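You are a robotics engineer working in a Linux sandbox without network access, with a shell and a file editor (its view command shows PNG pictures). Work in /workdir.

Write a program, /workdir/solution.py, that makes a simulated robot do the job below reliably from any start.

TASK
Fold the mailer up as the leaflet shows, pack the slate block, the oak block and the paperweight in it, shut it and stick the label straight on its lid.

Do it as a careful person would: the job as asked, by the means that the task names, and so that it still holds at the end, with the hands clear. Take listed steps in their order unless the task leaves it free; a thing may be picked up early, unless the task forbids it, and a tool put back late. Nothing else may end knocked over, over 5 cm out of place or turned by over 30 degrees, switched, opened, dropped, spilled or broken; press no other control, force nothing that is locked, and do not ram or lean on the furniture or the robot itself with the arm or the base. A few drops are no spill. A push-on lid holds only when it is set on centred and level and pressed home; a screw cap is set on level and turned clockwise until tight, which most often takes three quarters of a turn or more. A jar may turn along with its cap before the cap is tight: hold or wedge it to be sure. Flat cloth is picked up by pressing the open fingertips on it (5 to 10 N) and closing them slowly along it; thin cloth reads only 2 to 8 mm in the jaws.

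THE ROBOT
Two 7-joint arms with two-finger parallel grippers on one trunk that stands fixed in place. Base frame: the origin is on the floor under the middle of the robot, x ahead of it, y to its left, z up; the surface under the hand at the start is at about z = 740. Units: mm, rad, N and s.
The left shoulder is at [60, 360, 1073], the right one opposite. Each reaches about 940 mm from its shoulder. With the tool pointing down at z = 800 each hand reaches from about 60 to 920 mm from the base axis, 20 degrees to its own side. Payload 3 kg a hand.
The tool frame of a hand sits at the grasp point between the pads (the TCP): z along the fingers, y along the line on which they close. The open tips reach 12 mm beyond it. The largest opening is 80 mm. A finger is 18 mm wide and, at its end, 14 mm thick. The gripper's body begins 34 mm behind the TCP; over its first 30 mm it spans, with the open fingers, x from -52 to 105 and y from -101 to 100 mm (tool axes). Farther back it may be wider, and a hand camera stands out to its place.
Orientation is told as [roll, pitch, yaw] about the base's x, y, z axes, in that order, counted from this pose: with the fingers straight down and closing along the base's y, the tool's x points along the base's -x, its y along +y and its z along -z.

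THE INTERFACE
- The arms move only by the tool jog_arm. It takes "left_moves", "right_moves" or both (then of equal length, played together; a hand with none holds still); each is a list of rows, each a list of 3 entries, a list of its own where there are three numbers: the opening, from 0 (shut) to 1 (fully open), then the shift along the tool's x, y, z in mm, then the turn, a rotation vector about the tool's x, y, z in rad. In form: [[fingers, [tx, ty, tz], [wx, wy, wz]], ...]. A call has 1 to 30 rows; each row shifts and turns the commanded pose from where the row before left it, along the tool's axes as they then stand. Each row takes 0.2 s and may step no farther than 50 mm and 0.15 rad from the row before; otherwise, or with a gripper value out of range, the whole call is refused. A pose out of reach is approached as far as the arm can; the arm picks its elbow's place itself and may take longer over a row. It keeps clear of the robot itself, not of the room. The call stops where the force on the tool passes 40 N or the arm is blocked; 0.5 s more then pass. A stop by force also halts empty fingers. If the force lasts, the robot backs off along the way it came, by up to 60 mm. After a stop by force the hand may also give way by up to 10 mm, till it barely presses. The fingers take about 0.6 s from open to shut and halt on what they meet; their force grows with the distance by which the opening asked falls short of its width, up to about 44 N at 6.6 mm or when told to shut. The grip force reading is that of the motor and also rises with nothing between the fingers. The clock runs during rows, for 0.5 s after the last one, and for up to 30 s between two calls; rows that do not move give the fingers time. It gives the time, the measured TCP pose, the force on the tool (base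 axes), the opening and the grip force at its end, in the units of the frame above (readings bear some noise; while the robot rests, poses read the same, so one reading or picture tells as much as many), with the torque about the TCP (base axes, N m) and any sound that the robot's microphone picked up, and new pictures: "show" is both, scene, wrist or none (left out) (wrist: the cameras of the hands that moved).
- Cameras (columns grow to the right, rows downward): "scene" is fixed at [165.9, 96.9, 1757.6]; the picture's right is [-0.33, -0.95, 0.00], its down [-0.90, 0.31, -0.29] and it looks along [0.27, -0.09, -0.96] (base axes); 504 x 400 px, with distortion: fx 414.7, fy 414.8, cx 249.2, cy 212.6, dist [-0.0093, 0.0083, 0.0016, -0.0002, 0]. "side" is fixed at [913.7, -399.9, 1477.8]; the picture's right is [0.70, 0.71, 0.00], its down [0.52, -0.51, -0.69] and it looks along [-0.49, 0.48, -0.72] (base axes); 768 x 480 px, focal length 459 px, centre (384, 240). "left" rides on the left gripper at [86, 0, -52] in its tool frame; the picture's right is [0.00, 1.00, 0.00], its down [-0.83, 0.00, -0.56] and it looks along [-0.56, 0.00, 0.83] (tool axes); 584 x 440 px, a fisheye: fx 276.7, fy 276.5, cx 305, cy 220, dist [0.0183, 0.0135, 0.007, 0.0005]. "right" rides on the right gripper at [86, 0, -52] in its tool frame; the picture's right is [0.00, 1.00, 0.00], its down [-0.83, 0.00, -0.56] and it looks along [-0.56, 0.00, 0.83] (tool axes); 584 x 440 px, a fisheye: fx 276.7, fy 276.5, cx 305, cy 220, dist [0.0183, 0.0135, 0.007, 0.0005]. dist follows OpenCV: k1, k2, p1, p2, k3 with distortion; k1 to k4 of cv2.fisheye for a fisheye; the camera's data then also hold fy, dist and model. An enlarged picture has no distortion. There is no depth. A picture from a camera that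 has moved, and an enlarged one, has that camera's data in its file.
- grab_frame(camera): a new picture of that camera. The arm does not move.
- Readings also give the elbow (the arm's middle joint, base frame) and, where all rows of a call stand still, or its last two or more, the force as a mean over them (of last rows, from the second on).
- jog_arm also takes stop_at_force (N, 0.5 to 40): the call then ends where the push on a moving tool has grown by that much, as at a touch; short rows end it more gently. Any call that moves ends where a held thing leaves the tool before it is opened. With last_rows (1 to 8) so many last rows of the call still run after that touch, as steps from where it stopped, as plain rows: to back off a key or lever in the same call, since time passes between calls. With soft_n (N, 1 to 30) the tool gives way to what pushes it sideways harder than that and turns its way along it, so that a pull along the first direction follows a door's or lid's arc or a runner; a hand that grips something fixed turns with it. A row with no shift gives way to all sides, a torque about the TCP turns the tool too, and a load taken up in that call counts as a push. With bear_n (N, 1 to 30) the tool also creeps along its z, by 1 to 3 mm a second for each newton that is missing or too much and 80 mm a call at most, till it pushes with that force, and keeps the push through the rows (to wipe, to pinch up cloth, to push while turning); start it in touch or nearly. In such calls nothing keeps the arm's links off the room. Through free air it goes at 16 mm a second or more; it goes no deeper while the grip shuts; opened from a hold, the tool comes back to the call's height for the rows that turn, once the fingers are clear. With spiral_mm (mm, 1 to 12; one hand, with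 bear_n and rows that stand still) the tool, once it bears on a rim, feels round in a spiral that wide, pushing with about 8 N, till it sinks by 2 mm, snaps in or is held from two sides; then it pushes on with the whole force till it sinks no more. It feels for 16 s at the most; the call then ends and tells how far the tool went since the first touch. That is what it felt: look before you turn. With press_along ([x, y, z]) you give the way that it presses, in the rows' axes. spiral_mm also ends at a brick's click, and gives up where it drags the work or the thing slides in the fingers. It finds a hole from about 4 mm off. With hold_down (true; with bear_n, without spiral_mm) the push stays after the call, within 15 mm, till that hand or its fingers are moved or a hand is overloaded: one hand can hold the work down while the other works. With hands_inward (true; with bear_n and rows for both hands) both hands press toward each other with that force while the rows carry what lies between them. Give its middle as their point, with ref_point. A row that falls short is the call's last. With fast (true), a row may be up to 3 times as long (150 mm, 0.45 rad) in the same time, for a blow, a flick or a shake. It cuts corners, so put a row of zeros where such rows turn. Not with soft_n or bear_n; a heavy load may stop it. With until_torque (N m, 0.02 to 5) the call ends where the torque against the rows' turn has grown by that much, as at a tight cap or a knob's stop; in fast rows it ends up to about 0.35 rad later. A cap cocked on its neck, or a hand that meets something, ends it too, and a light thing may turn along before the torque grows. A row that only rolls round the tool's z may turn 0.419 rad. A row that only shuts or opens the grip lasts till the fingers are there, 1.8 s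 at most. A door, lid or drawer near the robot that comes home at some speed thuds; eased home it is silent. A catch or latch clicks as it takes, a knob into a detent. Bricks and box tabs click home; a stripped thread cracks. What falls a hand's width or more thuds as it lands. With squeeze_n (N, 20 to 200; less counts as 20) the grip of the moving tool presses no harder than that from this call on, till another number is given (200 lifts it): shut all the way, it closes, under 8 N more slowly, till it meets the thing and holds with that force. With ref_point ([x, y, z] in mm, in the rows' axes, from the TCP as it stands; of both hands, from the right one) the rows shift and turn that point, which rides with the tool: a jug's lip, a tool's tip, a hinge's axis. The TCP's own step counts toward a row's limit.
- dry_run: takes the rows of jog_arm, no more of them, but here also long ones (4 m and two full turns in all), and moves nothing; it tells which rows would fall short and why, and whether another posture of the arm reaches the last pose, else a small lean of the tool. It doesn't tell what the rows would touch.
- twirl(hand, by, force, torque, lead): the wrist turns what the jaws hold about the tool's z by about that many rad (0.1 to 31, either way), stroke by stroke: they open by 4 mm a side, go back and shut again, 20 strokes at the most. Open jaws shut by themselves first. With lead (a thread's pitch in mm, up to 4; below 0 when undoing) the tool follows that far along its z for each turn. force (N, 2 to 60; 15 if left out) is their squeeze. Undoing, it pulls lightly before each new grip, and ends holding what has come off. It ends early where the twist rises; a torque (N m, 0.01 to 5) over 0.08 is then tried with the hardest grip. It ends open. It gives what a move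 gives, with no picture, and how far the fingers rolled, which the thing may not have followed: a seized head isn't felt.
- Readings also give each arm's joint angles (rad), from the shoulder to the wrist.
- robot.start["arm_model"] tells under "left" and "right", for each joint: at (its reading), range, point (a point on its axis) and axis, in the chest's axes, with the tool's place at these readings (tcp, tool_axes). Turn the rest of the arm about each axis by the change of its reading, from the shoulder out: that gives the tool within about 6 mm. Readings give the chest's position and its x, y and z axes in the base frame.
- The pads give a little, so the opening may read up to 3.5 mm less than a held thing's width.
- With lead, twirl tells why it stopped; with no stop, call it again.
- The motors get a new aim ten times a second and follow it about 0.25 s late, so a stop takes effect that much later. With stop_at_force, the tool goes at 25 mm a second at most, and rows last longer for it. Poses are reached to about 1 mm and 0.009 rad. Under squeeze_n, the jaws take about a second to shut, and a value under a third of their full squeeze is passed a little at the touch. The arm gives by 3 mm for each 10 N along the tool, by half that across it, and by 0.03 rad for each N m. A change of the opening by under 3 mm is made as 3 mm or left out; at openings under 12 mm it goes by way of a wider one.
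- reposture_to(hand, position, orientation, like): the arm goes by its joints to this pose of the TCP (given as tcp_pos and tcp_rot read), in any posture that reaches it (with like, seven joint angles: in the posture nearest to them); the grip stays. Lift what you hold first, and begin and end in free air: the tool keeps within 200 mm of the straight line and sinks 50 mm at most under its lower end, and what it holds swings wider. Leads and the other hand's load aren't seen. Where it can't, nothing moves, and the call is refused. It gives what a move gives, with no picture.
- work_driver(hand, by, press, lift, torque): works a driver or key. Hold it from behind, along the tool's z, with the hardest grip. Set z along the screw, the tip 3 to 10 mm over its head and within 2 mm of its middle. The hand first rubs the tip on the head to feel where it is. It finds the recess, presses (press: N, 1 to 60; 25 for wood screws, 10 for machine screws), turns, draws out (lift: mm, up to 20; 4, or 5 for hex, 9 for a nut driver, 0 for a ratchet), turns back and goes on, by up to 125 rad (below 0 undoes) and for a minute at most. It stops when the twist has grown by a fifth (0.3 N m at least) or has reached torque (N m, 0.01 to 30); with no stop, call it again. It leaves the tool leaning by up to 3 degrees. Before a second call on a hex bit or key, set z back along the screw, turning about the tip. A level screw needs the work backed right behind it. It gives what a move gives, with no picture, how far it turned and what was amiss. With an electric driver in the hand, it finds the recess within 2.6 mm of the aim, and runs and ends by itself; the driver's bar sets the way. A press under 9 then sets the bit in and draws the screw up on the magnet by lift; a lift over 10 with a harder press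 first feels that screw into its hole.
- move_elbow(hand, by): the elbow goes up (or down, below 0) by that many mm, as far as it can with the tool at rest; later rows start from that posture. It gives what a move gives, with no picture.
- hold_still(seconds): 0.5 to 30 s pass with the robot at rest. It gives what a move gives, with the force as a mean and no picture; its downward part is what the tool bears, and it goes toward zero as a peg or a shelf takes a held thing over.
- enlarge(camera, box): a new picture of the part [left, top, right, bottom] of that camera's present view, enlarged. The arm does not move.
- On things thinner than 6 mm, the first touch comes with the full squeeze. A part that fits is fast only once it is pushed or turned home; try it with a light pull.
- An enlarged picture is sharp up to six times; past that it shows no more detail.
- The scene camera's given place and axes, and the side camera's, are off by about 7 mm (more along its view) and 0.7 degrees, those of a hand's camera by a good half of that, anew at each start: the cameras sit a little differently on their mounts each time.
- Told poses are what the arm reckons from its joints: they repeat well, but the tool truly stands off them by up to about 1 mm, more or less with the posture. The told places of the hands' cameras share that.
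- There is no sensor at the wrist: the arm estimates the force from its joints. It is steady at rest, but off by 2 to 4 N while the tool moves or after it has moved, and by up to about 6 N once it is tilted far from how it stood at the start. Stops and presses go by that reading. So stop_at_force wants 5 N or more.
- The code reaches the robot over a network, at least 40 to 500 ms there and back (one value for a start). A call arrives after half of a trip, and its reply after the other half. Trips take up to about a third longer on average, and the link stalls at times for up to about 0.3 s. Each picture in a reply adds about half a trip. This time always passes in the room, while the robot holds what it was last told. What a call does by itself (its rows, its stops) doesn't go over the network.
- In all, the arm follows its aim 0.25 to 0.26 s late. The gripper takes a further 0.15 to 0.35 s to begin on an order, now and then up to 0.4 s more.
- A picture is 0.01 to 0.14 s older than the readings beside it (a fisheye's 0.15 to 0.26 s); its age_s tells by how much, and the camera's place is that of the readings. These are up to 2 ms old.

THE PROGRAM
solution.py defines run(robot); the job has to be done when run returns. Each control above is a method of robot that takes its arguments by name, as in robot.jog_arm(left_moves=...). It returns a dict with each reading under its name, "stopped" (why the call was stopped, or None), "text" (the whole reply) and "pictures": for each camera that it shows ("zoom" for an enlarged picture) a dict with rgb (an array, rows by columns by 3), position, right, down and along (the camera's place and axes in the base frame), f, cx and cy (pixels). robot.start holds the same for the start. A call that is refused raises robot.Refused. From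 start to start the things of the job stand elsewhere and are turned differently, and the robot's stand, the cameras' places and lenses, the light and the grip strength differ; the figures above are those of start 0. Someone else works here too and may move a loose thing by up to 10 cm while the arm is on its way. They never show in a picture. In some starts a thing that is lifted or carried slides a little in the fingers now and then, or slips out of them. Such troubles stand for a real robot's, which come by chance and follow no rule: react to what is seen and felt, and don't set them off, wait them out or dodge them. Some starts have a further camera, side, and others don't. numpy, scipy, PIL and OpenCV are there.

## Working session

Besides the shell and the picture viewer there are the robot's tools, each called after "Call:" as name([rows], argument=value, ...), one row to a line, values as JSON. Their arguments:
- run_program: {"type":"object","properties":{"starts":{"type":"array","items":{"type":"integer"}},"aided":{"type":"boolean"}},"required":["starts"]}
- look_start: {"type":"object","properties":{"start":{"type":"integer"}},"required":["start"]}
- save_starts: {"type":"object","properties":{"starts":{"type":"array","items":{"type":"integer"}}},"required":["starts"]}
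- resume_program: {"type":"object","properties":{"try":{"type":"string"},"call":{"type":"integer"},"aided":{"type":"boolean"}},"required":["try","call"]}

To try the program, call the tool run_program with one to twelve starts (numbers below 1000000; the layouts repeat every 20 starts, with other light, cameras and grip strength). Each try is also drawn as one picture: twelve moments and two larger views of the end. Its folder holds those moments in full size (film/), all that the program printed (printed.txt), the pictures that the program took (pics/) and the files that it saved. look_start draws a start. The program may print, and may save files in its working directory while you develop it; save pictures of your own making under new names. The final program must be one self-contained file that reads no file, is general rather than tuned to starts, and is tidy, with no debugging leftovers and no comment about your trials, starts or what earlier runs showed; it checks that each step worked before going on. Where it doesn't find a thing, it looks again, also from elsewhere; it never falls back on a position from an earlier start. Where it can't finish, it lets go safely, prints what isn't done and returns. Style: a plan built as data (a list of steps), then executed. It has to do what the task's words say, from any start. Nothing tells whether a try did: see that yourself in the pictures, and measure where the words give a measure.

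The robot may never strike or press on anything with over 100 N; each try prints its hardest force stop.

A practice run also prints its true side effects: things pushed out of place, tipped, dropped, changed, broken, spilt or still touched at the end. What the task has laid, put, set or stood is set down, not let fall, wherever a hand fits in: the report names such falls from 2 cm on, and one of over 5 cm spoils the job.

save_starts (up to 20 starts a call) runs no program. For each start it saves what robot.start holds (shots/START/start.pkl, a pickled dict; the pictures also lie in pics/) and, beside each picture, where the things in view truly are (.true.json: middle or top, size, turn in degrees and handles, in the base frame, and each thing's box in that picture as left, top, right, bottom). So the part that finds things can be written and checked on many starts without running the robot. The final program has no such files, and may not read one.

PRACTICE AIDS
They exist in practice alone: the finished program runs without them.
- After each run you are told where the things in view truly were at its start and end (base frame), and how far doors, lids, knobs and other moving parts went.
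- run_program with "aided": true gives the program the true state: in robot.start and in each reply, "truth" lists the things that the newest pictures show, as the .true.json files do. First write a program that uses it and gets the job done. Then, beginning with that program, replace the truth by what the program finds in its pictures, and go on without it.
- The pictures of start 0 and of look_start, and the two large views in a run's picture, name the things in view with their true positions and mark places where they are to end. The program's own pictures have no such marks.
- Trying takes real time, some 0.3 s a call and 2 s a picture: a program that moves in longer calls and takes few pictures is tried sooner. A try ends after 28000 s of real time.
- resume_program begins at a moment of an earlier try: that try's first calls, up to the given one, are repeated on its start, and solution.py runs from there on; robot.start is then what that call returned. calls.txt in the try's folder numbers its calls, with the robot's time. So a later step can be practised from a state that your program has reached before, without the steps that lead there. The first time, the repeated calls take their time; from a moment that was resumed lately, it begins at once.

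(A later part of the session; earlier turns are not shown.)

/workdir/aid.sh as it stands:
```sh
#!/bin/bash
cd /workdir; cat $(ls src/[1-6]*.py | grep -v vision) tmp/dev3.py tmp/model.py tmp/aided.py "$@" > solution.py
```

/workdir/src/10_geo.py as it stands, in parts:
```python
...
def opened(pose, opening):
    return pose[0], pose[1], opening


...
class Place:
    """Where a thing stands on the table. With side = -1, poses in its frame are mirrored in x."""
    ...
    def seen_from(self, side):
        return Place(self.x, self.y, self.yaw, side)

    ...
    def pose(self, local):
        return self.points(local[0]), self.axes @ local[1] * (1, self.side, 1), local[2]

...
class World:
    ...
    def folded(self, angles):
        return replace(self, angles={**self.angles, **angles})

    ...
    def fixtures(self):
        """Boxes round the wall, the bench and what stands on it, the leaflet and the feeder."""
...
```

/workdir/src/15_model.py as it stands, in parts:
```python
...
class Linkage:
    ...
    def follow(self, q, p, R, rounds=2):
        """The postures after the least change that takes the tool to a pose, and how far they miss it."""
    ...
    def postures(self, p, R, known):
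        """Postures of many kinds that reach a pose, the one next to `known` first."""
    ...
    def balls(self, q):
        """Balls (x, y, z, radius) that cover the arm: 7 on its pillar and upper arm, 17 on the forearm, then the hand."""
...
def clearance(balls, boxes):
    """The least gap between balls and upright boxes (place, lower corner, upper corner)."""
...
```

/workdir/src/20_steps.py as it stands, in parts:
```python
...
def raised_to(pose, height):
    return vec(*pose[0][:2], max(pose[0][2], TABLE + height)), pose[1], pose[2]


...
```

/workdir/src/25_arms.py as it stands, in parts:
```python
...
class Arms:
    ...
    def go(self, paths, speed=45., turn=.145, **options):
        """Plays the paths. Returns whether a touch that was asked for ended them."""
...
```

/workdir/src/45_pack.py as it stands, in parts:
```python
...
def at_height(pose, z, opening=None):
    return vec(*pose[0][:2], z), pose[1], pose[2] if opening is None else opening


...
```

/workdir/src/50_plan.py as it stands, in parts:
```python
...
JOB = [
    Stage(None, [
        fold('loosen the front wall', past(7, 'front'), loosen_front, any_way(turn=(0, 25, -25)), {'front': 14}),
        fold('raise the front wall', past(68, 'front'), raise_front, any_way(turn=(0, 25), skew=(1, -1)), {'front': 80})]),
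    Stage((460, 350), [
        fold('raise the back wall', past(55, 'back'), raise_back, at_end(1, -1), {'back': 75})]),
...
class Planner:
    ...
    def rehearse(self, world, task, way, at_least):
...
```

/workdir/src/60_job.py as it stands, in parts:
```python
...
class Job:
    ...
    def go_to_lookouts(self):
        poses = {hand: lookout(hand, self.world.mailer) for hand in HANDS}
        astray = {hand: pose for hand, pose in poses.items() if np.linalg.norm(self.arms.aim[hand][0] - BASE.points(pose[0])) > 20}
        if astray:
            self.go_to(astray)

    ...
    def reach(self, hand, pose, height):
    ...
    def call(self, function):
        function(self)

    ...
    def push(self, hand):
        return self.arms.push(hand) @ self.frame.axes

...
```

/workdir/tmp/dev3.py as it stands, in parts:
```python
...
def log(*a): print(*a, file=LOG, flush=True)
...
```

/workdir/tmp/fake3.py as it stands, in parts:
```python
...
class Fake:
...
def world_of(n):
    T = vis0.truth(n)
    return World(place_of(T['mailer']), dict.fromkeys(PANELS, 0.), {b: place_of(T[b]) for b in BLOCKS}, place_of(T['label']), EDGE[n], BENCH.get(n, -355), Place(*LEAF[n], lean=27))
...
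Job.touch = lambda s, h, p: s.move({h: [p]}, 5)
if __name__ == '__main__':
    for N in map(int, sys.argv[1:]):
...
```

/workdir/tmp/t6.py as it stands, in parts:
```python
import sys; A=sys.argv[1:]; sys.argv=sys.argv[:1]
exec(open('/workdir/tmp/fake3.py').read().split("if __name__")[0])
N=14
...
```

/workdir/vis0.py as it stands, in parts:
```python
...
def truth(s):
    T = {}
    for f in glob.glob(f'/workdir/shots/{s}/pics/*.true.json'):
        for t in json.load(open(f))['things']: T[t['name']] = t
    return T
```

Call:
run_program(starts=[8,12,13,0], aided=true)

```text
start 8: the program ran to its end; ended at 664 s after 362 calls; force stops 1, the hardest at 40 N; side effects: none; picture: runs/072_start8/film.png
truly, at the start (base frame, mm): mailer middle [555.0, 78.0, 741.0], turned -90.0 degrees; slate block middle [777.0, -94.0, 748.0], turned -9.0 degrees; mailer inside top [559.0, 78.0, 743.0], turned -90.0 degrees; oak block middle [777.0, -162.0, 748.0], turned 4.0 degrees; paperweight middle [607.0, -241.0, 749.0], turned -11.0 degrees; label middle [692.0, 383.0, 815.0], turned -107.0 degrees; mailer left front ear middle [473.0, 191.0, 741.0], turned to -0.0 degrees (shut 90.0, open 0.0); mailer left outer wall middle [556.0, 205.0, 741.0], turned to -0.0 degrees (shut 90.0, open 0.0); mailer left wall top middle [556.0, 242.0, 741.0], turned to -0.0 degrees (shut 90.0, open 0.0); mailer left inner wall middle [557.0, 278.0, 741.0], turned to -0.0 degrees (shut 90.0, open 0.0); mailer front wall middle [471.0, 78.0, 741.0], turned to 0.0 degrees (shut 90.0, open 0.0); mailer left back ear middle [640.0, 190.0, 741.0], turned to 0.0 degrees (shut 90.0, open 0.0); mailer back wall middle [640.0, 77.0, 741.0], turned to -0.0 degrees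 (shut 90.0, open 0.0); mailer right inner wall middle [554.0, -122.0, 741.0], turned to -0.0 degrees (shut 90.0, open 0.0); mailer right wall top middle [554.0, -86.0, 741.0], turned to -0.0 degrees (shut 90.0, open 0.0); mailer right outer wall middle [554.0, -49.0, 741.0], turned to -0.0 degrees (shut 90.0, open 0.0)
truly, at the end (base frame, mm): mailer middle [475.0, 69.0, 741.0], turned -90.0 degrees; slate block middle [706.0, -246.0, 748.0], turned 0.0 degrees; mailer inside top [479.0, 69.0, 743.0], turned -90.0 degrees; oak block middle [806.0, -221.0, 748.0], turned 0.0 degrees; paperweight middle [607.0, -241.0, 749.0], turned -11.0 degrees; label middle [692.0, 383.0, 815.0], turned -107.0 degrees; mailer left lid wing middle [571.0, 176.0, 849.0], turned to 0.2 degrees (shut 90.0, open 0.0); polishing cloth middle [485.0, -504.0, 861.0], its own corners [[386.0, -397.0, 861.0], [375.0, -591.0, 861.0], [572.0, -604.0, 862.0], [583.0, -410.0, 862.0]], 100% lying open; mailer right inner wall middle [475.0, -110.0, 803.0], turned to 1.2 degrees (shut 90.0, open 0.0); mailer left front ear middle [419.0, 182.0, 773.0], turned to -0.9 degrees (shut 90.0, open 0.0); mailer left inner wall middle [475.0, 269.0, 742.0], turned to -0.0 degrees (shut 90.0, open 0.0); mailer left wall top middle [475.0, 233.0, 742.0], turned to -0.0 degrees (shut 90.0, open 0.0); mailer tuck flap middle [602.0, 69.0, 923.0], turned to 0.5 degrees (shut 90.0, open 0.0); mailer left back ear middle [539.0, 182.0, 771.0], turned to -1.1 degrees (shut 90.0, open 0.0); mailer left outer wall middle [475.0, 196.0, 742.0], turned to 0.3 degrees (shut 90.0, open 0.0); mailer right wall top middle [475.0, -82.0, 782.0], turned to 1.1 degrees (shut 90.0, open 0.0)
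truly, parts that move: mailer left front ear turns from 90 (shut) to 0 (open) degrees: -0 at the start, -9.2 to -0 on the way, -0.9 at the end; mailer left outer wall turns from 90 (shut) to 0 (open) degrees: -0 at the start, -0 to 0.5 on the way, 0.3 at the end; mailer left wall top turns from 90 (shut) to 0 (open) degrees: -0 at the start, -0.1 to -0 on the way, -0 at the end; mailer left inner wall turns from 90 (shut) to 0 (open) degrees: -0 at the start, -0 to -0 on the way, -0 at the end; mailer front wall turns from 90 (shut) to 0 (open) degrees: 0 at the start, 0 to 139.5 on the way, 82.3 at the end; mailer left back ear turns from 90 (shut) to 0 (open) degrees: 0 at the start, -1.2 to 0.4 on the way, -1.1 at the end; mailer back wall turns from 90 (shut) to 0 (open) degrees: -0 at the start, -0.2 to 88.7 on the way, 67.6 at the end; mailer right inner wall turns from 90 (shut) to 0 (open) degrees: -0 at the start, -0.1 to 6.2 on the way, 1.2 at the end
Stopped: could not roll the right side in. Not done: roll the right side in, fold the left ears in, raise the left side, roll the left side in, pack the slate block, pack the oak block, pack the paperweight, crease the tuck, crease the lid, crease the left wing, crease the right wing, put the wings in, shut the lid, stick the label on

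start 12: the program ran to its end; ended at 919 s after 437 calls; force stops 5, the hardest at 56 N; side effects: none; picture: runs/072_start12/film.png
truly, at the start (base frame, mm): mailer middle [484.0, 141.0, 741.0], turned -129.0 degrees; slate block middle [701.0, -135.0, 748.0], turned 49.0 degrees; mailer inside top [487.0, 138.0, 743.0], turned -129.0 degrees; oak block middle [595.0, -157.0, 748.0], turned -124.0 degrees; paperweight middle [792.0, -147.0, 749.0], turned -95.0 degrees; label middle [695.0, 438.0, 815.0], turned -115.0 degrees; silver polish tin lid middle [655.0, -500.0, 879.0], turned -90.0 degrees; silver polish tin middle [655.0, -500.0, 870.0], turned -90.0 degrees; mailer left inner wall middle [608.0, 297.0, 741.0], turned to -0.0 degrees (shut 90.0, open 0.0); mailer left wall top middle [586.0, 269.0, 741.0], turned to -0.0 degrees (shut 90.0, open 0.0); mailer left outer wall middle [563.0, 240.0, 741.0], turned to -0.0 degrees (shut 90.0, open 0.0); mailer left front ear middle [489.0, 281.0, 741.0], turned to -0.0 degrees (shut 90.0, open 0.0); polishing cloth middle [485.0, -504.0, 861.0], its own corners [[386.0, -397.0, 861.0], [375.0, -591.0, 861.0], [572.0, -604.0, 862.0], [583.0, -410.0, 862.0]], 100% lying open; label feeder middle [731.0, 421.0, 777.0], turned -115.0 degrees; mailer left back ear middle [620.0, 177.0, 741.0], turned to 0.0 degrees (shut 90.0, open 0.0); mailer front wall middle [418.0, 194.0, 741.0], turned to 0.0 degrees (shut 90.0, open 0.0)
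truly, at the end (base frame, mm): mailer middle [446.0, 70.0, 741.0], turned -90.0 degrees; slate block middle [781.0, -245.0, 748.0], turned 0.0 degrees; mailer inside top [450.0, 70.0, 743.0], turned -90.0 degrees; oak block middle [605.0, -220.0, 748.0], turned 0.0 degrees; paperweight middle [792.0, -147.0, 749.0], turned -95.0 degrees; label middle [695.0, 438.0, 815.0], turned -115.0 degrees; mailer left lid wing middle [499.0, 176.0, 858.0], turned to 0.1 degrees (shut 90.0, open 0.0); mailer tuck flap middle [501.0, 70.0, 938.0], turned to -0.2 degrees (shut 90.0, open 0.0); mailer left inner wall middle [446.0, 183.0, 807.0], turned to 57.7 degrees (shut 90.0, open 0.0); mailer left wall top middle [445.0, 213.0, 789.0], turned to 55.5 degrees (shut 90.0, open 0.0); polishing cloth middle [485.0, -504.0, 861.0], its own corners [[386.0, -397.0, 861.0], [375.0, -591.0, 861.0], [572.0, -604.0, 862.0], [583.0, -410.0, 862.0]], 100% lying open; mailer left outer wall middle [446.0, 188.0, 764.0], turned to 41.4 degrees (shut 90.0, open 0.0); mailer lid middle [500.0, 70.0, 858.0], turned to 0.3 degrees (shut 90.0, open 0.0); mailer left front ear middle [417.0, 159.0, 774.0], turned to 91.0 degrees (shut 90.0, open 0.0); mailer right lid wing middle [501.0, -37.0, 858.0], turned to -1.2 degrees (shut 90.0, open 0.0); mailer left back ear middle [475.0, 159.0, 774.0], turned to 91.3 degrees (shut 90.0, open 0.0)
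truly, parts that move: mailer left inner wall turns from 90 (shut) to 0 (open) degrees: -0 at the start, -0 to 109.3 on the way, 57.7 at the end; mailer left wall top turns from 90 (shut) to 0 (open) degrees: -0 at the start, -0.7 to 99 on the way, 55.5 at the end; mailer left outer wall turns from 90 (shut) to 0 (open) degrees: -0 at the start, -0.4 to 90.5 on the way, 41.4 at the end; mailer left front ear turns from 90 (shut) to 0 (open) degrees: -0 at the start, -7.8 to 160.5 on the way, 91 at the end; mailer left back ear turns from 90 (shut) to 0 (open) degrees: 0 at the start, -6.2 to 161.6 on the way, 91.3 at the end; mailer front wall turns from 90 (shut) to 0 (open) degrees: 0 at the start, 0 to 138.8 on the way, 89.2 at the end; mailer right lid wing turns from 90 (shut) to 0 (open) degrees: 0 at the start, -1.5 to 0.2 on the way, -1.2 at the end; mailer tuck flap turns from 90 (shut) to 0 (open) degrees: -0 at the start, -0.4 to 12.3 on the way, -0.2 at the end
Stopped: could not roll the left side in. Not done: roll the left side in, pack the slate block, pack the oak block, pack the paperweight, crease the tuck, crease the lid, crease the left wing, crease the right wing, put the wings in, shut the lid, stick the label on

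start 13: the program ran to its end; ended at 1025 s after 524 calls; force stops 4, the hardest at 58 N; side effects: none; picture: runs/072_start13/film.png
truly, at the start (base frame, mm): mailer middle [459.0, 174.0, 741.0], turned 150.0 degrees; slate block middle [719.0, -74.0, 748.0], turned 42.0 degrees; mailer inside top [457.0, 171.0, 743.0], turned 150.0 degrees; oak block middle [639.0, -233.0, 748.0], turned 38.0 degrees; paperweight middle [542.0, -130.0, 749.0], turned -57.0 degrees; label middle [643.0, 427.0, 815.0], turned -67.0 degrees; mailer front wall middle [502.0, 247.0, 741.0], turned to 0.0 degrees (shut 90.0, open 0.0); mailer left front ear middle [598.0, 189.0, 741.0], turned to -0.0 degrees (shut 90.0, open 0.0); mailer right front ear middle [404.0, 303.0, 741.0], turned to -0.0 degrees (shut 90.0, open 0.0); lamp plug middle [740.0, -410.0, 932.0], turned 0.0 degrees; mailer left outer wall middle [568.0, 110.0, 741.0], turned to -0.0 degrees (shut 90.0, open 0.0); mailer right outer wall middle [349.0, 239.0, 741.0], turned to -0.0 degrees (shut 90.0, open 0.0); mailer back wall middle [416.0, 101.0, 741.0], turned to -0.0 degrees (shut 90.0, open 0.0); mailer left wall top middle [600.0, 91.0, 741.0], turned to -0.0 degrees (shut 90.0, open 0.0); silver polish tin lid middle [605.0, -450.0, 879.0], turned -90.0 degrees; mailer right wall top middle [318.0, 257.0, 741.0], turned to -0.0 degrees (shut 90.0, open 0.0)
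truly, at the end (base frame, mm): mailer middle [434.0, 68.0, 741.0], turned -85.0 degrees; slate block middle [755.0, -220.0, 748.0], turned 0.0 degrees; mailer inside top [438.0, 69.0, 743.0], turned -85.0 degrees; oak block middle [639.0, -233.0, 748.0], turned 38.0 degrees; paperweight middle [679.0, -119.0, 749.0], turned 0.0 degrees; label middle [643.0, 427.0, 815.0], turned -67.0 degrees; polishing cloth middle [435.0, -454.0, 861.0], its own corners [[336.0, -347.0, 861.0], [325.0, -541.0, 861.0], [522.0, -554.0, 862.0], [533.0, -360.0, 862.0]], 100% lying open; mailer left lid wing middle [513.0, 182.0, 852.0], turned to 0.1 degrees (shut 90.0, open 0.0); mailer left inner wall middle [423.0, 183.0, 812.0], turned to 63.5 degrees (shut 90.0, open 0.0); mailer left wall top middle [421.0, 210.0, 791.0], turned to 40.5 degrees (shut 90.0, open 0.0); silver polish tin lid middle [605.0, -450.0, 879.0], turned -90.0 degrees; mailer tuck flap middle [545.0, 78.0, 928.0], turned to 8.6 degrees (shut 90.0, open 0.0); silver polish tin middle [605.0, -450.0, 870.0], turned -90.0 degrees; mailer left back ear middle [466.0, 163.0, 779.0], turned to 85.7 degrees (shut 90.0, open 0.0); mailer left outer wall middle [423.0, 186.0, 765.0], turned to 43.1 degrees (shut 90.0, open 0.0); mailer left front ear middle [392.0, 155.0, 776.0], turned to 89.3 degrees (shut 90.0, open 0.0)
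truly, parts that move: mailer front wall turns from 90 (shut) to 0 (open) degrees: 0 at the start, 0 to 137.9 on the way, 81.8 at the end; mailer left front ear turns from 90 (shut) to 0 (open) degrees: -0 at the start, -6.1 to 159.2 on the way, 89.3 at the end; mailer right front ear turns from 90 (shut) to 0 (open) degrees: -0 at the start, -6.1 to 156.4 on the way, 88.9 at the end; mailer left outer wall turns from 90 (shut) to 0 (open) degrees: -0 at the start, -0.1 to 90.5 on the way, 43.1 at the end; mailer right outer wall turns from 90 (shut) to 0 (open) degrees: -0 at the start, -0 to 93.2 on the way, 40.1 at the end; mailer back wall turns from 90 (shut) to 0 (open) degrees: -0 at the start, -0.2 to 88.2 on the way, 71.1 at the end; mailer left wall top turns from 90 (shut) to 0 (open) degrees: -0 at the start, -0.7 to 77 on the way, 40.5 at the end; mailer right wall top turns from 90 (shut) to 0 (open) degrees: -0 at the start, -0 to 74.1 on the way, 39.2 at the end
Stopped: could not roll the left side in. Not done: roll the left side in, pack the slate block, pack the oak block, pack the paperweight, crease the tuck, crease the lid, crease the left wing, crease the right wing, put the wings in, shut the lid, stick the label on

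start 0: the program ran to its end; ended at 584 s after 338 calls; force stops 0; side effects: none; picture: runs/072_start0/film.png
truly, at the start (base frame, mm): mailer middle [357.0, 135.0, 741.0], turned -65.0 degrees; slate block middle [608.0, -68.0, 748.0], turned -150.0 degrees; mailer inside top [360.0, 136.0, 743.0], turned -65.0 degrees; oak block middle [707.0, -151.0, 748.0], turned -143.0 degrees; paperweight middle [514.0, -224.0, 749.0], turned -55.0 degrees; label middle [548.0, 406.0, 815.0], turned -72.0 degrees; label feeder middle [586.0, 419.0, 777.0], turned -72.0 degrees; mailer left lid wing middle [465.0, 301.0, 741.0], turned to 0.0 degrees (shut 90.0, open 0.0); mailer tuck flap middle [582.0, 238.0, 741.0], turned to -0.0 degrees (shut 90.0, open 0.0); mailer lid middle [510.0, 205.0, 741.0], turned to -0.0 degrees (shut 90.0, open 0.0); mailer left back ear middle [386.0, 272.0, 741.0], turned to 0.0 degrees (shut 90.0, open 0.0); mailer right inner wall middle [439.0, -47.0, 741.0], turned to -0.0 degrees (shut 90.0, open 0.0); mailer back wall middle [434.0, 170.0, 741.0], turned to -0.0 degrees (shut 90.0, open 0.0); mailer right wall top middle [425.0, -15.0, 741.0], turned to -0.0 degrees (shut 90.0, open 0.0); mailer right lid wing middle [554.0, 107.0, 741.0], turned to 0.0 degrees (shut 90.0, open 0.0); mailer left outer wall middle [304.0, 250.0, 741.0], turned to -0.0 degrees (shut 90.0, open 0.0)
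truly, at the end (base frame, mm): mailer middle [395.0, -302.0, 754.0], turned -2.0 degrees; slate block middle [628.0, -219.0, 748.0], turned 0.0 degrees; mailer inside top [395.0, -299.0, 755.0], turned -2.0 degrees; oak block middle [707.0, -151.0, 748.0], turned -143.0 degrees; paperweight middle [329.0, -244.0, 749.0], turned 1.0 degrees; label middle [548.0, 406.0, 815.0], turned -72.0 degrees; mailer tuck flap middle [423.0, -227.0, 944.0], turned to 4.9 degrees (shut 90.0, open 0.0); mailer lid middle [413.0, -226.0, 865.0], turned to 19.8 degrees (shut 90.0, open 0.0); mailer left lid wing middle [307.0, -222.0, 879.0], turned to 0.0 degrees (shut 90.0, open 0.0); mailer right lid wing middle [518.0, -230.0, 851.0], turned to -1.1 degrees (shut 90.0, open 0.0); mailer right inner wall middle [516.0, -307.0, 809.0], turned to 70.6 degrees (shut 90.0, open 0.0); mailer back wall middle [401.0, -239.0, 785.0], turned to 68.8 degrees (shut 90.0, open 0.0); mailer front wall middle [397.0, -360.0, 786.0], turned to 79.2 degrees (shut 90.0, open 0.0); mailer right back ear middle [492.0, -264.0, 779.0], turned to 86.3 degrees (shut 90.0, open 0.0); mailer right front ear middle [489.0, -341.0, 777.0], turned to 87.0 degrees (shut 90.0, open 0.0); mailer right wall top middle [541.0, -308.0, 786.0], turned to 35.1 degrees (shut 90.0, open 0.0)
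truly, parts that move: mailer left lid wing turns from 90 (shut) to 0 (open) degrees: 0 at the start, 0 to 0 on the way, 0 at the end; mailer tuck flap turns from 90 (shut) to 0 (open) degrees: -0 at the start, -2.5 to 25.5 on the way, 4.9 at the end; mailer lid turns from 90 (shut) to 0 (open) degrees: -0 at the start, -0.4 to 43.8 on the way, 19.8 at the end; mailer left back ear turns from 90 (shut) to 0 (open) degrees: 0 at the start, -1.2 to 0.1 on the way, -1.1 at the end; mailer right inner wall turns from 90 (shut) to 0 (open) degrees: -0 at the start, -0 to 119.9 on the way, 70.6 at the end; mailer back wall turns from 90 (shut) to 0 (open) degrees: -0 at the start, -0.2 to 86.4 on the way, 68.8 at the end; mailer right wall top turns from 90 (shut) to 0 (open) degrees: -0 at the start, -0.7 to 70.3 on the way, 35.1 at the end; mailer right lid wing turns from 90 (shut) to 0 (open) degrees: 0 at the start, -1.3 to 0.1 on the way, -1.1 at the end
Stopped: found no way to roll the right side in. Not done: roll the right side in, fold the left ears in, raise the left side, roll the left side in, pack the slate block, pack the oak block, pack the paperweight, crease the tuck, crease the left wing, crease the right wing, put the wings in, shut the lid, stick the label on
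```

```bash
cd /workdir; for s in 8 12 13 0; do echo == $s; grep -E ' > |SETBACK|DEVI' runs/072_start$s/log.txt | cut -c1-190; done
```

```text
== 8
19 t=24 (555,78,-90) [] > loosen the front wall  1,l,r,0 m=25 (1r 0s)
44 t=74 (554,78,-90) [F=14] > raise the front wall  1,l,r,0,1 m=25 (1r 0s)
69 t=126 (554,78,-90) [F=82] > move the slate block aside ['(705,-245,0)'] r,90,140.0 m=25 (37r 2s)
88 t=161 (554,78,-90) [F=82] > move the oak block aside ['(805,-220,0)'] r,0,140.0 m=25 (2r 1s)
108 t=192 (554,78,-90) [F=82] > raise the back wall  1,l,r m=20 (1r 0s)
   SETBACK call 113 step 6M: the jaws lost what they held
122 t=214 (566,80,-90) [F=66] > raise the front wall  1,l,r,0,1 m=25 (1r 0s)
146 t=266 (568,80,-90) [F=83] > raise the back wall  -1,r,l m=20 (2r 1s)
   SETBACK call 153 step 7R: stopped in row 5 (left hand): the force on the tool passed its limit at 40 N (the readings are from after the stop); the commanded pose is now the mea
167 t=306 (570,79,-90) [F=83] > raise the back wall  -1,r,l m=10 (2r 1s)
210 t=393 (568,79,-90) [F=83 B=75] > fold the right ears in  1,l,r m=25 (3r 1s)
245 t=462 (568,79,-90) [F=82 B=75 rBe=87 rFe=87] > raise the right side  1,l,r m=21 (2r 1s)
267 t=501 (568,79,-90) [F=82 B=75 rO=38 rBe=87 rFe=87] > roll the right side in  1,l,r m=21 (1r 0s)
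   SETBACK call 271 step 4C: the left jaws shut to 0 mm
280 t=519 (504,61,-84) [F=82 B=75 rO=38 rBe=87 rFe=87] > roll the right side in  1,l,r m=15 (1r 0s)
   SETBACK call 284 step 4C: the left jaws shut to 0 mm
293 t=536 (442,38,-79) [F=82 B=75 rO=38 rBe=87 rFe=87] > roll the right side in  1,l,r m=5 (19r 5s)
   SETBACK call 297 step 4C: the left jaws shut to 0 mm
306 t=559 (389,0,-70) [F=82 B=75 rO=36 rBe=87 rFe=92] > slide the mailer (475,70,-90) 1,l m=25 (42r 10s)
321 t=590 (476,70,-90) [F=82 B=75 rO=36 rBe=87 rFe=92] > roll the right side in  1,l,r m=-5 (1r 0s)
   SETBACK call 325 step 4C: the left jaws shut to 0 mm
334 t=607 (414,41,-80) [F=82 B=75 rO=36 rBe=87 rFe=92] > roll the right side in  1,l,r m=-15 (41r 8s)
   SETBACK call 338 step 4C: the left jaws shut to 0 mm
347 t=631 (359,1,-70) [F=82 B=75 rO=35 rBe=87 rFe=92] > slide the mailer (475,70,-90) 1,l m=25 (42r 9s)
362 t=663 (475,69,-90) [F=82 B=75 rO=35 rBe=87 rFe=92] > roll the right side in  1,l,r m=-25 (1r 0s)
== 12
19 t=27 (484,141,-129) [] > loosen the front wall  1,r,l,0 m=25 (2r 0s)
44 t=81 (483,140,-129) [F=15] > raise the front wall  1,l,r,0,1 m=25 (1r 0s)
69 t=139 (483,140,-128) [F=82] > move the slate block aside ['(780,-245,0)'] r,90,140.0 m=25 (8r 3s)
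88 t=176 (483,140,-128) [F=82] > move the oak block aside ['(605,-220,0)'] r,0,140.0 m=25 (6r 3s)
108 t=211 (483,140,-128) [F=82] > slide the mailer (460,-5,-90) 1,l m=23 (5r 3s)
123 t=238 (461,-5,-90) [F=82] > raise the back wall  1,l,r m=20 (1r 0s)
166 t=330 (457,-4,-90) [F=82 B=75] > slide the mailer (445,70,-90) 1,l m=25 (10r 3s)
181 t=356 (445,71,-90) [F=82 B=75] > fold the right ears in  1,l,r m=25 (3r 1s)
216 t=432 (446,71,-90) [F=82 rFe=87 B=75 rBe=87] > raise the right side  1,l,r m=19 (2r 1s)
238 t=475 (446,70,-90) [F=82 rFe=87 rO=38 B=75 rBe=87] > roll the right side in  1,l,r m=23 (1r 0s)
265 t=529 (445,70,-90) [F=89 B=89 rI=90] > fold the left ears in  -1,r,l m=25 (3r 1s)
300 t=606 (445,70,-90) [lFe=95 lBe=96 F=89 B=89 rI=90] > raise the left side  -1,r,l m=18 (2r 0s)
322 t=649 (445,70,-90) [lO=37 lFe=95 lBe=96 F=89 B=89 rI=90] > roll the left side in  -1,r,l m=25 (1r 0s)
   SETBACK call 335 step 12M: stopped in row 2 (left hand): the force on the tool passed its limit at 40 N (the readings are from after the stop); the commanded pose is now the mea
349 t=710 (445,70,-90) [lI=59 lT=56 lO=51 lFe=89 lBe=89 F=89 B=89 rI=90] > roll the left side in  -1,r,l m=15 (1r 0s)
   SETBACK call 357 step 7M: stopped in row 9 (left hand): the force on the tool passed its limit at 48 N (the readings are from after the stop); the commanded pose is now the mea
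371 t=758 (446,70,-90) [lI=55 lT=56 lO=47 lFe=89 lBe=89 F=89 B=89 rI=90] > roll the left side in  -1,r,l m=5 (19r 3s)
   SETBACK call 379 step 7M: stopped in row 6 (left hand): the force on the tool passed its limit at 40 N (the readings are from after the stop); the commanded pose is now the mea
393 t=806 (446,70,-90) [lI=60 lT=56 lO=44 lFe=89 lBe=89 F=89 B=89 rI=90] > roll the left side in  -1,r,l m=-8 (41r 10s)
   SETBACK call 401 step 7M: stopped in row 9 (left hand): the force on the tool passed its limit at 45 N (the readings are from after the stop); the commanded pose is now the mea
415 t=863 (446,70,-90) [lI=57 lT=56 lO=42 lFe=90 lBe=91 F=89 B=89 rI=90] > roll the left side in  -1,r,l m=-15 (41r 6s)
   SETBACK call 423 step 7M: stopped in row 9 (left hand): the force on the tool passed its limit at 56 N (the readings are from after the stop); the commanded pose is now the mea
437 t=917 (446,70,-90) [lI=58 lT=56 lO=41 lFe=91 lBe=91 F=89 B=89 rI=90] > roll the left side in  -1,r,l m=-25 (41r 6s)
== 13
20 t=26 (459,174,150) [] > loosen the front wall  1,r,l,0 m=24 (2r 0s)
44 t=71 (459,174,150) [F=14] > raise the front wall  1,r,l,0,-1 m=25 (6r 1s)
67 t=126 (457,174,151) [F=82] > move the slate block aside ['(755,-220,0)'] r,90,140.0 m=25 (13r 4s)
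86 t=163 (457,174,151) [F=82] > move the paperweight aside ['(530,-220,0)'] r,90,140.0 m=15 (39r 5s)
106 t=200 (457,174,151) [F=82] > slide the mailer (430,45,-90) 1,l m=21 (7r 4s)
122 t=231 (429,46,-90) [F=82] > raise the back wall  1,l,r m=19 (2r 1s)
164 t=319 (426,47,-90) [F=82 B=75] > move the paperweight aside ['(680,-120,0)'] r,90,300.0 m=18 (46r 9s)
184 t=365 (426,47,-90) [F=82 B=75] > slide the mailer (475,120,-78) 1,l m=25 (29r 8s)
199 t=394 (475,120,-78) [F=82 B=75] > fold the right ears in  1,l,r m=25 (3r 1s)
234 t=465 (475,120,-78) [F=82 rFe=87 B=75 rBe=87] > raise the right side  1,l,r m=24 (2r 1s)
256 t=505 (474,121,-78) [F=82 rFe=87 rO=38 B=75 rBe=87] > roll the right side in  1,l,r m=25 (1r 0s)
   SETBACK call 260 step 4C: the left jaws shut to 0 mm
269 t=522 (415,88,-71) [F=82 rFe=87 rO=38 B=75 rBe=87] > roll the right side in  1,l,r m=15 (1r 0s)
   SETBACK call 273 step 4C: the left jaws shut to 0 mm
282 t=538 (356,52,-66) [F=82 rFe=87 rO=38 B=75 rBe=87] > slide the mailer (475,90,-90) -1,r m=25 (41r 9s)
297 t=570 (474,91,-90) [F=82 rFe=87 rO=38 B=75 rBe=87] > roll the right side in  1,l,r m=5 (1r 0s)
   SETBACK call 301 step 4C: the left jaws shut to 0 mm
310 t=587 (409,58,-78) [F=82 rFe=87 rO=38 B=75 rBe=87] > slide the mailer (475,90,-90) -1,r m=25 (42r 10s)
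325 t=619 (475,90,-90) [F=82 rFe=87 rO=38 B=75 rBe=87] > roll the right side in  1,l,r m=-5 (1r 0s)
353 t=673 (423,86,-90) [F=89 B=89 rI=90 K=9] > fold the left ears in  -1,r,l m=25 (3r 1s)
388 t=745 (427,83,-89) [F=89 lFe=95 B=89 rI=90 lBe=86 K=9] > raise the left side  -1,r,l m=21 (2r 0s)
410 t=786 (427,80,-89) [F=89 lFe=95 lO=36 B=89 rI=90 lBe=86 K=9] > roll the left side in  -1,r,l m=24 (1r 0s)
436 t=838 (427,80,-89) [F=89 lFe=89 lO=51 B=89 lT=41 rI=90 lBe=86 K=9 lI=64] > roll the left side in  -1,r,l m=24 (1r 0s)
   SETBACK call 444 step 7M: stopped in row 8 (left hand): the force on the tool passed its limit at 49 N (the readings are from after the stop); the commanded pose is now the mea
458 t=883 (428,78,-88) [F=89 lFe=89 lO=48 B=89 lT=41 rI=90 lBe=86 K=9 lI=64] > roll the left side in  -1,r,l m=14 (1r 0s)
   SETBACK call 466 step 7M: stopped in row 8 (left hand): the force on the tool passed its limit at 58 N (the readings are from after the stop); the commanded pose is now the mea
480 t=927 (430,75,-87) [F=89 lFe=89 lO=46 B=89 lT=40 rI=90 lBe=86 K=9 lI=64] > roll the left side in  -1,r,l m=4 (20r 3s)
   SETBACK call 488 step 7M: stopped in row 8 (left hand): the force on the tool passed its limit at 55 N (the readings are from after the stop); the commanded pose is now the mea
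502 t=974 (432,72,-86) [F=89 lFe=89 lO=44 B=89 lT=40 rI=90 lBe=86 K=9 lI=64] > roll the left side in  -1,r,l m=-6 (41r 6s)
   SETBACK call 510 step 7M: stopped in row 8 (left hand): the force on the tool passed its limit at 53 N (the readings are from after the stop); the commanded pose is now the mea
524 t=1024 (434,68,-85) [F=89 lFe=89 lO=43 B=89 lT=40 rI=90 lBe=86 K=9 lI=64] > roll the left side in  -1,r,l m=-18 (41r 6s)
== 0
20 t=24 (357,135,-65) [] > loosen the front wall  1,l,r,0 m=25 (1r 0s)
45 t=71 (355,134,-65) [F=14] > raise the front wall  1,l,r,0,1 m=25 (1r 0s)
70 t=122 (358,135,-64) [F=80] > move the slate block aside ['(630,-220,0)'] r,0,140.0 m=25 (7r 3s)
90 t=153 (358,135,-64) [F=80] > move the paperweight aside ['(330,-220,0)'] r,0,140.0 m=25 (6r 3s)
   DEVIATES 175.0 jog_arm right from [1.94, -1.32, -1.6, 2.37, -1.41, 1.37, -1.04] model [1.74, -1.34, -1.84, 2.85, -1.76, 1.27, -1.71] real [1.46, 0.22, -0.7, 2.89, 1.06, 0.16, -3.42]
110 t=187 (358,135,-64) [F=80] > slide the mailer (460,-5,-90) -1,r m=25 (5r 2s)
125 t=211 (459,-6,-90) [F=80] > raise the back wall  -1,r,l m=20 (1r 0s)
169 t=293 (455,-7,-89) [B=75 F=80] > move the paperweight aside ['(330,-245,0)'] r,90,140.0 m=22 (58r 7s)
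   DEVIATES 306.3 jog_arm right from [1.73, -1.51, -0.98, 2.73, -1.0, 1.74, -3.33] model [1.64, -1.5, -1.51, 2.89, -1.49, 1.51, -3.33] real [1.48, -0.79, -1.28, 2.93, -1.1, 0.86, -3.5]
   SETBACK call 171 step 1R: a pose was out of reach
179 t=314 (455,-7,-89) [B=75 F=80] > move the paperweight aside ['(330,-245,0)'] r,180,140.0 m=21 (58r 8s)
199 t=348 (455,-7,-89) [B=75 F=80] > slide the mailer (445,70,-90) -1,r m=25 (10r 3s)
214 t=371 (445,69,-90) [B=75 F=80] > fold the right ears in  1,l,r m=25 (3r 1s)
249 t=438 (445,69,-90) [B=75 F=80 rFe=87 rBe=87] > raise the right side  1,l,r m=25 (2r 1s)
271 t=475 (445,69,-90) [B=75 rO=38 F=80 rFe=87 rBe=87] > roll the right side in  1,l,r m=22 (1r 0s)
   SETBACK call 275 step 4C: the left jaws shut to 0 mm
284 t=490 (385,41,-81) [B=75 rO=38 F=80 rFe=87 rBe=87] > roll the right side in  1,l,r m=15 (1r 0s)
   SETBACK call 288 step 4C: the left jaws shut to 0 mm
297 t=505 (331,-4,-68) [B=75 rO=38 F=80 rFe=87 rBe=87] > slide the mailer (475,70,-90) 1,l m=21 (43r 9s)
312 t=534 (475,70,-90) [B=75 rO=38 F=80 rFe=87 rBe=87] > roll the right side in  1,l,r m=5 (1r 0s)
   SETBACK call 324 step 10M: the jaws lost what they held
```

```bash
cd /workdir && p(){ awk -v a=$2 -v b=$3 '$1+0>=a && $1+0<=b && /^  [0-9]/' runs/072_start$1/log.txt | cut -c1-${4:-190}; }; echo 8; p 8 109 114 260; p 8 147 154 230;  echo 12; p 12 239 259; p 12 323 336; echo 13; p 13 411 430
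```

```text
8
  109 1R repo t=196 [F=82] m[554, 78, 741],-90.0,0 l[3, -2, 2]w80 r[-3, 2, 0]w80
  110 1R jog_ t=198 [F=82] m[554, 78, 741],-90.0,0 l[1, 0, 2]w50 r[-3, 1, 0]w80
  111 2M jog_ t=200 [F=82] m[554, 78, 741],-90.0,0 l[4, -1, 1]w50 r[-3, 1, 0]w80
  112 3M jog_ t=201 [F=82] m[554, 78, 742],-90.0,0 l[2, -1, 0]w3 r[-3, 1, 0]w80
  113 6M jog_ t=204 [F=66] m[566, 80, 742],-90.0,0 l[1, -3, 1]w0 r[-2, 1, 0]w80
  114 6M jog_ t=205 [F=66] m[566, 80, 742],-90.0,0 l[1, -2, 1]w8 r[-3, 1, 0]w80
  147 1R repo t=271 [F=83] m[568, 80, 742],-90.0,0 l[2, -2, 1]w80 r[-1, 1, -1]w80
  148 1R jog_ t=273 [F=83] m[568, 80, 742],-90.0,0 l[1, -2, 1]w80 r[-2, 0, 0]w50
  149 2M jog_ t=275 [F=83] m[568, 80, 742],-90.0,0 l[2, -2, 1]w80 r[0, 1, -1]w50
  150 3M jog_ t=276 [F=83] m[569, 80, 742],-90.0,0 l[2, -2, 1]w80 r[0, 1, 0]w3
  151 6M jog_ t=279 [F=48] m[569, 80, 788],-90.0,7 l[1, -2, 2]w80 r[0, 1, 0]w3
  152 7R repo t=282 [F=47] m[569, 80, 788],-90.0,6 l[1, 1, 0]w80 r[0, 2, 0]w3
  153 7R jog_ t=284 [F=47] m[569, 80, 787],-90.0,6 l[0, 1, 2]w80 r[0, 2, -1]w3
  154 7R jog_ t=285 [F=47] m[569, 80, 787],-90.0,6 l[1, 1, 2]w80 r[0, 1, -1]w3
12
  239 1R repo t=480 [B=67 rBe=87 F=81] m[446, 70, 741],-90.0,0 l[0, 0, 0]w80 r[-1, -2, -1]w80
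  240 1R jog_ t=482 [B=67 rBe=87 F=81] m[446, 70, 741],-90.0,0 l[2, 1, -2]w70 r[-1, -1, -1]w80
  241 2M jog_ t=483 [B=67 rBe=87 F=81] m[446, 70, 741],-90.0,0 l[1, 0, 0]w70 r[-1, -2, -1]w80
  242 3M jog_ t=485 [K=12 L=4 B=72 rBe=87 F=81] m[454, 70, 742],-90.0,0 l[1, -1, -1]w3 r[-1, -2, -1]w80
  243 5M jog_ t=487 [B=92 F=81 rBe=87] m[445, 70, 741],-90.0,0 l[2, 0, -3]w3 r[-1, -1, 0]w80
  244 6R repo t=490 [B=91 F=81 rBe=87] m[445, 70, 741],-90.0,0 l[1, 2, -2]w3 r[-1, -1, -1]w80
  245 6R jog_ t=493 [rO=36 rFe=95 B=92 rBe=87] m[445, 70, 742],-90.0,0 l[2, 1, -5]w3 r[0, -1, -2]w52
  246 7M jog_ t=498 [rI=13 rT=34 rFe=95 rO=90 rBe=90 L=3 F=81] m[444, 71, 741],-90.0,0 l[1, 0, -4]w3 r[-2, 2, -2]w52
  247 8M jog_ t=501 [rI=43 rFe=95 rT=84 rO=90 rBe=90 F=81 B=91] m[444, 70, 741],-90.0,0 l[1, 0, -3]w3 r[0, -1, -3]w52
  248 9M jog_ t=504 [rFe=91 rI=80 rO=90 rT=84 rBe=90 F=82] m[445, 70, 741],-90.0,0 l[2, 1, -4]w3 r[-1, -2, -1]w21
  249 10M jog_ t=506 [rI=110 rT=70 F=82] m[445, 70, 741],-90.0,0 l[1, 2, -3]w3 r[1, -1, -8]w9
  250 11M jog_ t=507 [rI=110 rT=70 F=82] m[445, 70, 741],-90.0,0 l[1, 2, -2]w3 r[8, 6, -33]w9
  251 12M jog_ t=509 [rI=108 rT=71 F=82] m[445, 70, 741],-90.0,0 l[1, 1, -2]w3 r[0, -1, 0]w24
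  252 13M jog_ t=511 [rI=96 rT=83 F=82] m[445, 70, 741],-90.0,0 l[1, 1, -2]w3 r[4, 3, -24]w24 NOTE heard: click
  253 14M jog_ t=513 [rT=85 rI=94 F=88] m[445, 70, 741],-90.0,0 l[1, 0, -3]w3 r[0, -1, 0]w24
  254 15M jog_ t=514 [rT=85 rI=94 F=88] m[445, 70, 741],-90.0,0 l[2, 1, 0]w40 r[0, -1, 0]w24
  255 16M jog_ t=516 [rT=85 rI=94 F=88 B=91] m[445, 70, 741],-90.0,0 l[1, 0, 0]w40 r[0, 0, 0]w24
  256 18R jog_ t=517 [rT=85 rI=94 F=88 B=91] m[445, 70, 741],-90.0,0 l[0, 0, 0]w40 r[0, 0, 0]w24
  257 18R repo t=519 [rT=85 rI=94 F=88 B=91] m[445, 70, 741],-90.0,0 l[2, 1, 0]w40 r[-1, -1, -1]w24
  258 18R jog_ t=520 [rT=85 rI=94 F=88 B=91] m[445, 70, 741],-90.0,0 l[1, 1, 0]w80 r[-1, -1, -1]w24
  259 19R jog_ t=522 [rT=85 rI=94 F=88] m[445, 70, 741],-90.0,0 l[2, 1, 0]w80 r[-1, -1, -1]w24
  323 1R repo t=656 [rT=85 rI=95 F=89] m[445, 70, 741],-90.0,0 l[1, 1, 0]w80 r[-3, -1, 0]w80
  324 1R jog_ t=659 [rT=85 rI=95 F=89 B=88 lFe=95 lBe=96] m[445, 70, 741],-90.0,0 l[0, 1, 1]w80 r[-1, -1, -2]w50
  325 2M jog_ t=661 [F=89 rI=95 rT=85 B=88 lFe=95 lBe=96 lO=37] m[445, 70, 741],-90.0,0 l[1, 1, 0]w80 r[-2, -1, 0]w50
  326 3M jog_ t=662 [F=89 rI=95 rT=84 B=88 lFe=95 lBe=96 lO=37] m[445, 70, 741],-90.0,0 l[1, 0, 0]w80 r[-1, -1, 0]w3
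  327 5R repo t=665 [F=89 rI=95 rT=84 B=88 lFe=95 lBe=96 lO=37] m[445, 70, 742],-90.0,0 l[1, 0, 0]w80 r[-2, -1, 0]w3
  328 5R jog_ t=668 [F=89 rI=95 rT=84 B=88 lFe=95] m[445, 70, 742],-90.0,0 l[2, 0, 0]w52 r[-1, -1, -2]w3
  329 6M jog_ t=673 [lI=13 lT=34 F=89 rI=95 rT=84 lFe=95 lO=90 lBe=96] m[445, 70, 742],-90.0,0 l[2, -1, -1]w51 r[-1, -1, -1]w3
  330 7M jog_ t=676 [lFe=95 lI=25 lT=99 lO=90 F=89 lBe=96 rI=95 rT=84] m[445, 70, 742],-90.0,0 l[1, 1, -3]w52 r[-1, -1, -2]w3
  331 8M jog_ t=679 [lFe=92 lI=62 lO=90 lT=98 lBe=92 F=89 rI=95 rT=84] m[445, 71, 742],-90.0,0 l[2, 3, 0]w23 r[-1, -2, -2]w3
  332 9M jog_ t=681 [lI=82 lT=85 F=89 rI=95 rT=84] m[445, 71, 741],-90.0,0 l[2, 6, -6]w18 r[-3, -6, -2]w3
  333 10M jog_ t=683 [lI=84 lT=83 F=89 rI=95 rT=84] m[445, 71, 741],-90.0,0 l[8, 2, -33]w17 r[-3, -7, -2]w3
  334 11M jog_ t=686 [lI=109 lT=70 F=89 rI=95 rT=84] m[445, 70, 742],-90.0,0 l[1, 1, 0]w24 r[-2, -1, 0]w3
  335 12M jog_ t=687 [lI=92 lT=76 F=89 rI=95 rT=84] m[445, 70, 742],-90.0,0 l[1, 2, 0]w24 r[-3, -2, 0]w3
  336 12M jog_ t=688 [lI=88 lT=75 F=89 rI=95 rT=84] m[445, 70, 742],-90.0,0 l[1, 1, -1]w32 r[-3, -1, 0]w3
13
  411 1R repo t=792 [K=9 rI=64 rFe=89 rT=40 F=82 rBe=86] m[427, 80, 741],-89.0,0 l[-2, -1, 0]w80 r[0, 1, 0]w80
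  412 1R jog_ t=795 [rFe=89 rI=64 F=82 rO=40 rT=40 rBe=86 B=66 lFe=95] m[427, 80, 741],-89.0,0 l[-3, -1, 0]w80 r[-3, -1, 0]w50
  413 2M jog_ t=797 [rFe=89 F=82 rI=64 rO=39 rBe=86 rT=40 B=66 lFe=95] m[427, 80, 741],-89.0,0 l[-3, -1, 0]w80 r[0, 0, 1]w50
  414 3M jog_ t=798 [rFe=89 F=89 rI=64 rO=39 rBe=86 rT=40 B=66 lFe=95] m[426, 80, 742],-89.0,0 l[-2, -1, 0]w80 r[0, 0, 1]w3
  415 5R repo t=801 [rFe=89 F=89 rI=64 rO=39 rBe=86 rT=40 B=67 lFe=95] m[426, 80, 742],-89.0,0 l[-1, 2, 0]w80 r[-1, 0, 0]w3
  416 5R jog_ t=804 [rFe=89 F=89 rI=64 rO=39 rBe=86 rT=40 B=67 lFe=95] m[427, 80, 741],-89.0,0 l[0, 0, -1]w52 r[0, 0, 0]w3
  417 6M jog_ t=809 [lI=13 lT=35 rFe=89 F=89 lFe=95 lO=90 rI=64 rO=39 lBe=90 rBe=86] m[426, 79, 742],-89.0,0 l[-1, -3, 0]w52 r[0, 1, 0]w3
  418 7M jog_ t=811 [lI=60 lFe=95 lT=68 lO=90 rFe=89 F=89 lBe=90 rI=64 rO=39 rBe=86] m[426, 80, 742],-89.0,0 l[0, 2, -2]w52 r[-1, -1, 0]w3
  419 8M jog_ t=814 [lI=98 lT=66 rFe=89 F=89 rI=64 rO=39 rBe=86] m[426, 80, 742],-89.0,0 l[-1, 1, -3]w21 r[0, 0, 0]w3
  420 9M jog_ t=816 [lI=113 lT=67 rFe=89 F=89 rI=64 rO=39 rBe=86] m[427, 80, 742],-89.0,0 l[0, 2, -3]w9 r[0, -1, 0]w3
  421 10M jog_ t=818 [lI=113 lT=67 rFe=89 F=89 rI=64 rO=39 rBe=86] m[427, 80, 741],-89.0,0 l[6, -4, -34]w9 r[-1, -1, 1]w3
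  422 11M jog_ t=819 [lI=107 lT=62 rFe=89 F=89 rI=64 rO=39 rBe=86] m[427, 80, 741],-89.0,0 l[-1, 2, 0]w24 r[0, -2, 0]w3
  423 12M jog_ t=820 [lI=92 lT=77 rFe=89 F=89 rI=64 rO=39 rBe=86] m[427, 80, 741],-89.0,0 l[4, 1, -30]w24 r[0, -2, 1]w3
  424 13M jog_ t=822 [lI=64 rFe=89 F=89 lT=41 lFe=89 lO=51 rI=64 rO=40 lBe=86 rBe=86] m[427, 80, 742],-89.0,0 l[0, 0, 0]w24 r[1, -2, 0]w3
  425 14M jog_ t=824 [lI=64 rFe=89 F=82 lT=41 lFe=89 lO=51 rI=64 rO=39 lBe=86 rBe=86] m[427, 80, 741],-89.0,0 l[0, 0, 0]w24 r[0, -2, 1]w49
  426 15M jog_ t=826 [lI=64 lT=41 lFe=89 rFe=89 lO=51 rI=63 lBe=86 F=82 rT=39 rO=39] m[427, 80, 741],-89.0,0 l[-1, 0, 0]w24 r[-1, 1, 0]w49
  427 17R jog_ t=827 [rFe=89 rI=63 F=82 rT=39 rO=39 rBe=86 B=67 lFe=89] m[427, 80, 741],-89.0,0 l[0, 0, 0]w24 r[-1, 0, -1]w49
  428 17R repo t=832 [rFe=89 rI=63 F=82 rT=39 rO=39 rBe=86 B=67 lFe=89] m[427, 80, 741],-89.0,0 l[0, 0, 0]w24 r[0, 0, 0]w49
  429 17R jog_ t=833 [rFe=89 rI=63 F=82 rT=39 rO=39 rBe=86 B=67 lFe=89] m[427, 80, 741],-89.0,0 l[0, 0, 1]w80 r[0, 0, 0]w49
  430 18R jog_ t=835 [K=9 rI=63 rFe=89 rT=39 F=82 lI=64 lT=41] m[427, 80, 741],-89.0,0 l[0, 0, 1]w80 r[-2, 0, 0]w49
```

```bash
cd /workdir && ls runs/072_start8/film; grep -n '^15[0-5]' runs/072_start8/calls.txt | cut -c1-400; python3 - <<'E'
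import sys; sys.argv=sys.argv[:1]
exec(open('/workdir/tmp/fake3.py').read().split("if __name__")[0])
N=8; job=Job(Fake(N)); job.world=w=replace(world_of(N),mailer=Place(568,80,-90)).folded({'front':83}); job.go_to_lookouts()
t=JOB[1].tasks[0]; p=job.planner.rehearse(w,t,t.ways[1],-200)
for b in w.fixtures(): 
    c=clearance(p.reach[:,None],[b]); print(round(c.min()), p.reach[c.argmin()])
print(vis0.truth(8)['label feeder'] if 'label feeder' in vis0.truth(8) else '')
st=p.steps[7]; pose=w.mailer.seen_from(-1).pose(st.pose); print(pose); L=job.linkages['left']; q=p.postures[7][None]; print(q)
for z in (170,120,80,50,0):
    q,_=L.follow(q,*raised_to(pose,z)[:2],5); b=L.balls(q)[0]; print(z,[ (round(clearance(b[:,None],[x]).min()),int(clearance(b[:,None],[x]).argmin())) for x in w.fixtures()], q)
E
```

```text
00_0s.png
01_31s.png
02_74s.png
03_111s.png
04_151s.png
05_192s.png
06_298s.png
07_393s.png
08_489s.png
09_536s.png
10_608s.png
11_664s.png
150:150 276.4 s jog_arm
151:151 278.9 s jog_arm
152:152 282.4 s reposture_to
153:153 284.2 s jog_arm
154:154 285.1 s jog_arm
155:155 287.0 s jog_arm
105 [ 390.2  389.3 1291.6   46. ]
128 [ 568.  -207.   859.3   20. ]
205 [ 568.  -182.9  987.5   46. ]
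48 [808.8 220.2 781.7  28. ]
16 [808.8 275.2 781.7  28. ]

(array([808.8, 181.8, 809.2]), array([[-1. , -0. ,  0. ],
       [-0. ,  0.6, -0.8],
       [ 0. , -0.8, -0.6]]), 80.0)
[[ 0.1  0.9 -0.1  1.2  1.1  1.3 -0.5]]
170 [(87, 9), (505, 39), (518, 39), (98, 38), (53, 34)] [[ 0.1  0.9 -0.1  1.2  1.1  1.3 -0.5]]
120 [(87, 9), (499, 39), (518, 39), (75, 38), (19, 34)] [[ 0.1  1.  -0.1  1.2  1.1  1.2 -0.5]]
80 [(87, 9), (498, 39), (518, 39), (57, 38), (16, 34)] [[ 0.1  1.1 -0.   1.1  1.1  1.2 -0.6]]
50 [(87, 9), (498, 39), (518, 39), (52, 38), (16, 34)] [[ 0.1  1.1 -0.   1.1  1.1  1.2 -0.6]]
0 [(87, 9), (498, 39), (518, 39), (52, 38), (16, 34)] [[ 0.1  1.1 -0.   1.1  1.1  1.2 -0.6]]
```

```bash
cd /workdir && cat > tmp/x1.py <<'E'
def run(robot):
    job = Job(robot); a = job.arms; p = a.aim['left']; a.aim['right'] = opened(a.aim['right'], 0)
    log(p)
    a.go({'left': [at_height(p, 840)]}, 15)
    for z in (825, 820, 815, 810, 805, 800):
        try: a.go({'left': [at_height(p, z)]}, 2, stop_at_force=6) and log('touch', a.pose('left')[0])
        except Setback as e: log(e)
        log(z, a.pose('left')[0], a.push('left'), a.last['left_ft_torque'])
        if a.last['stopped']: break
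    a.call('grab_frame', camera='left'); a.call('grab_frame', camera='side'); a.call('grab_frame', camera='scene')
E
./aid.sh tmp/x1.py
```

```text
(no output)
```

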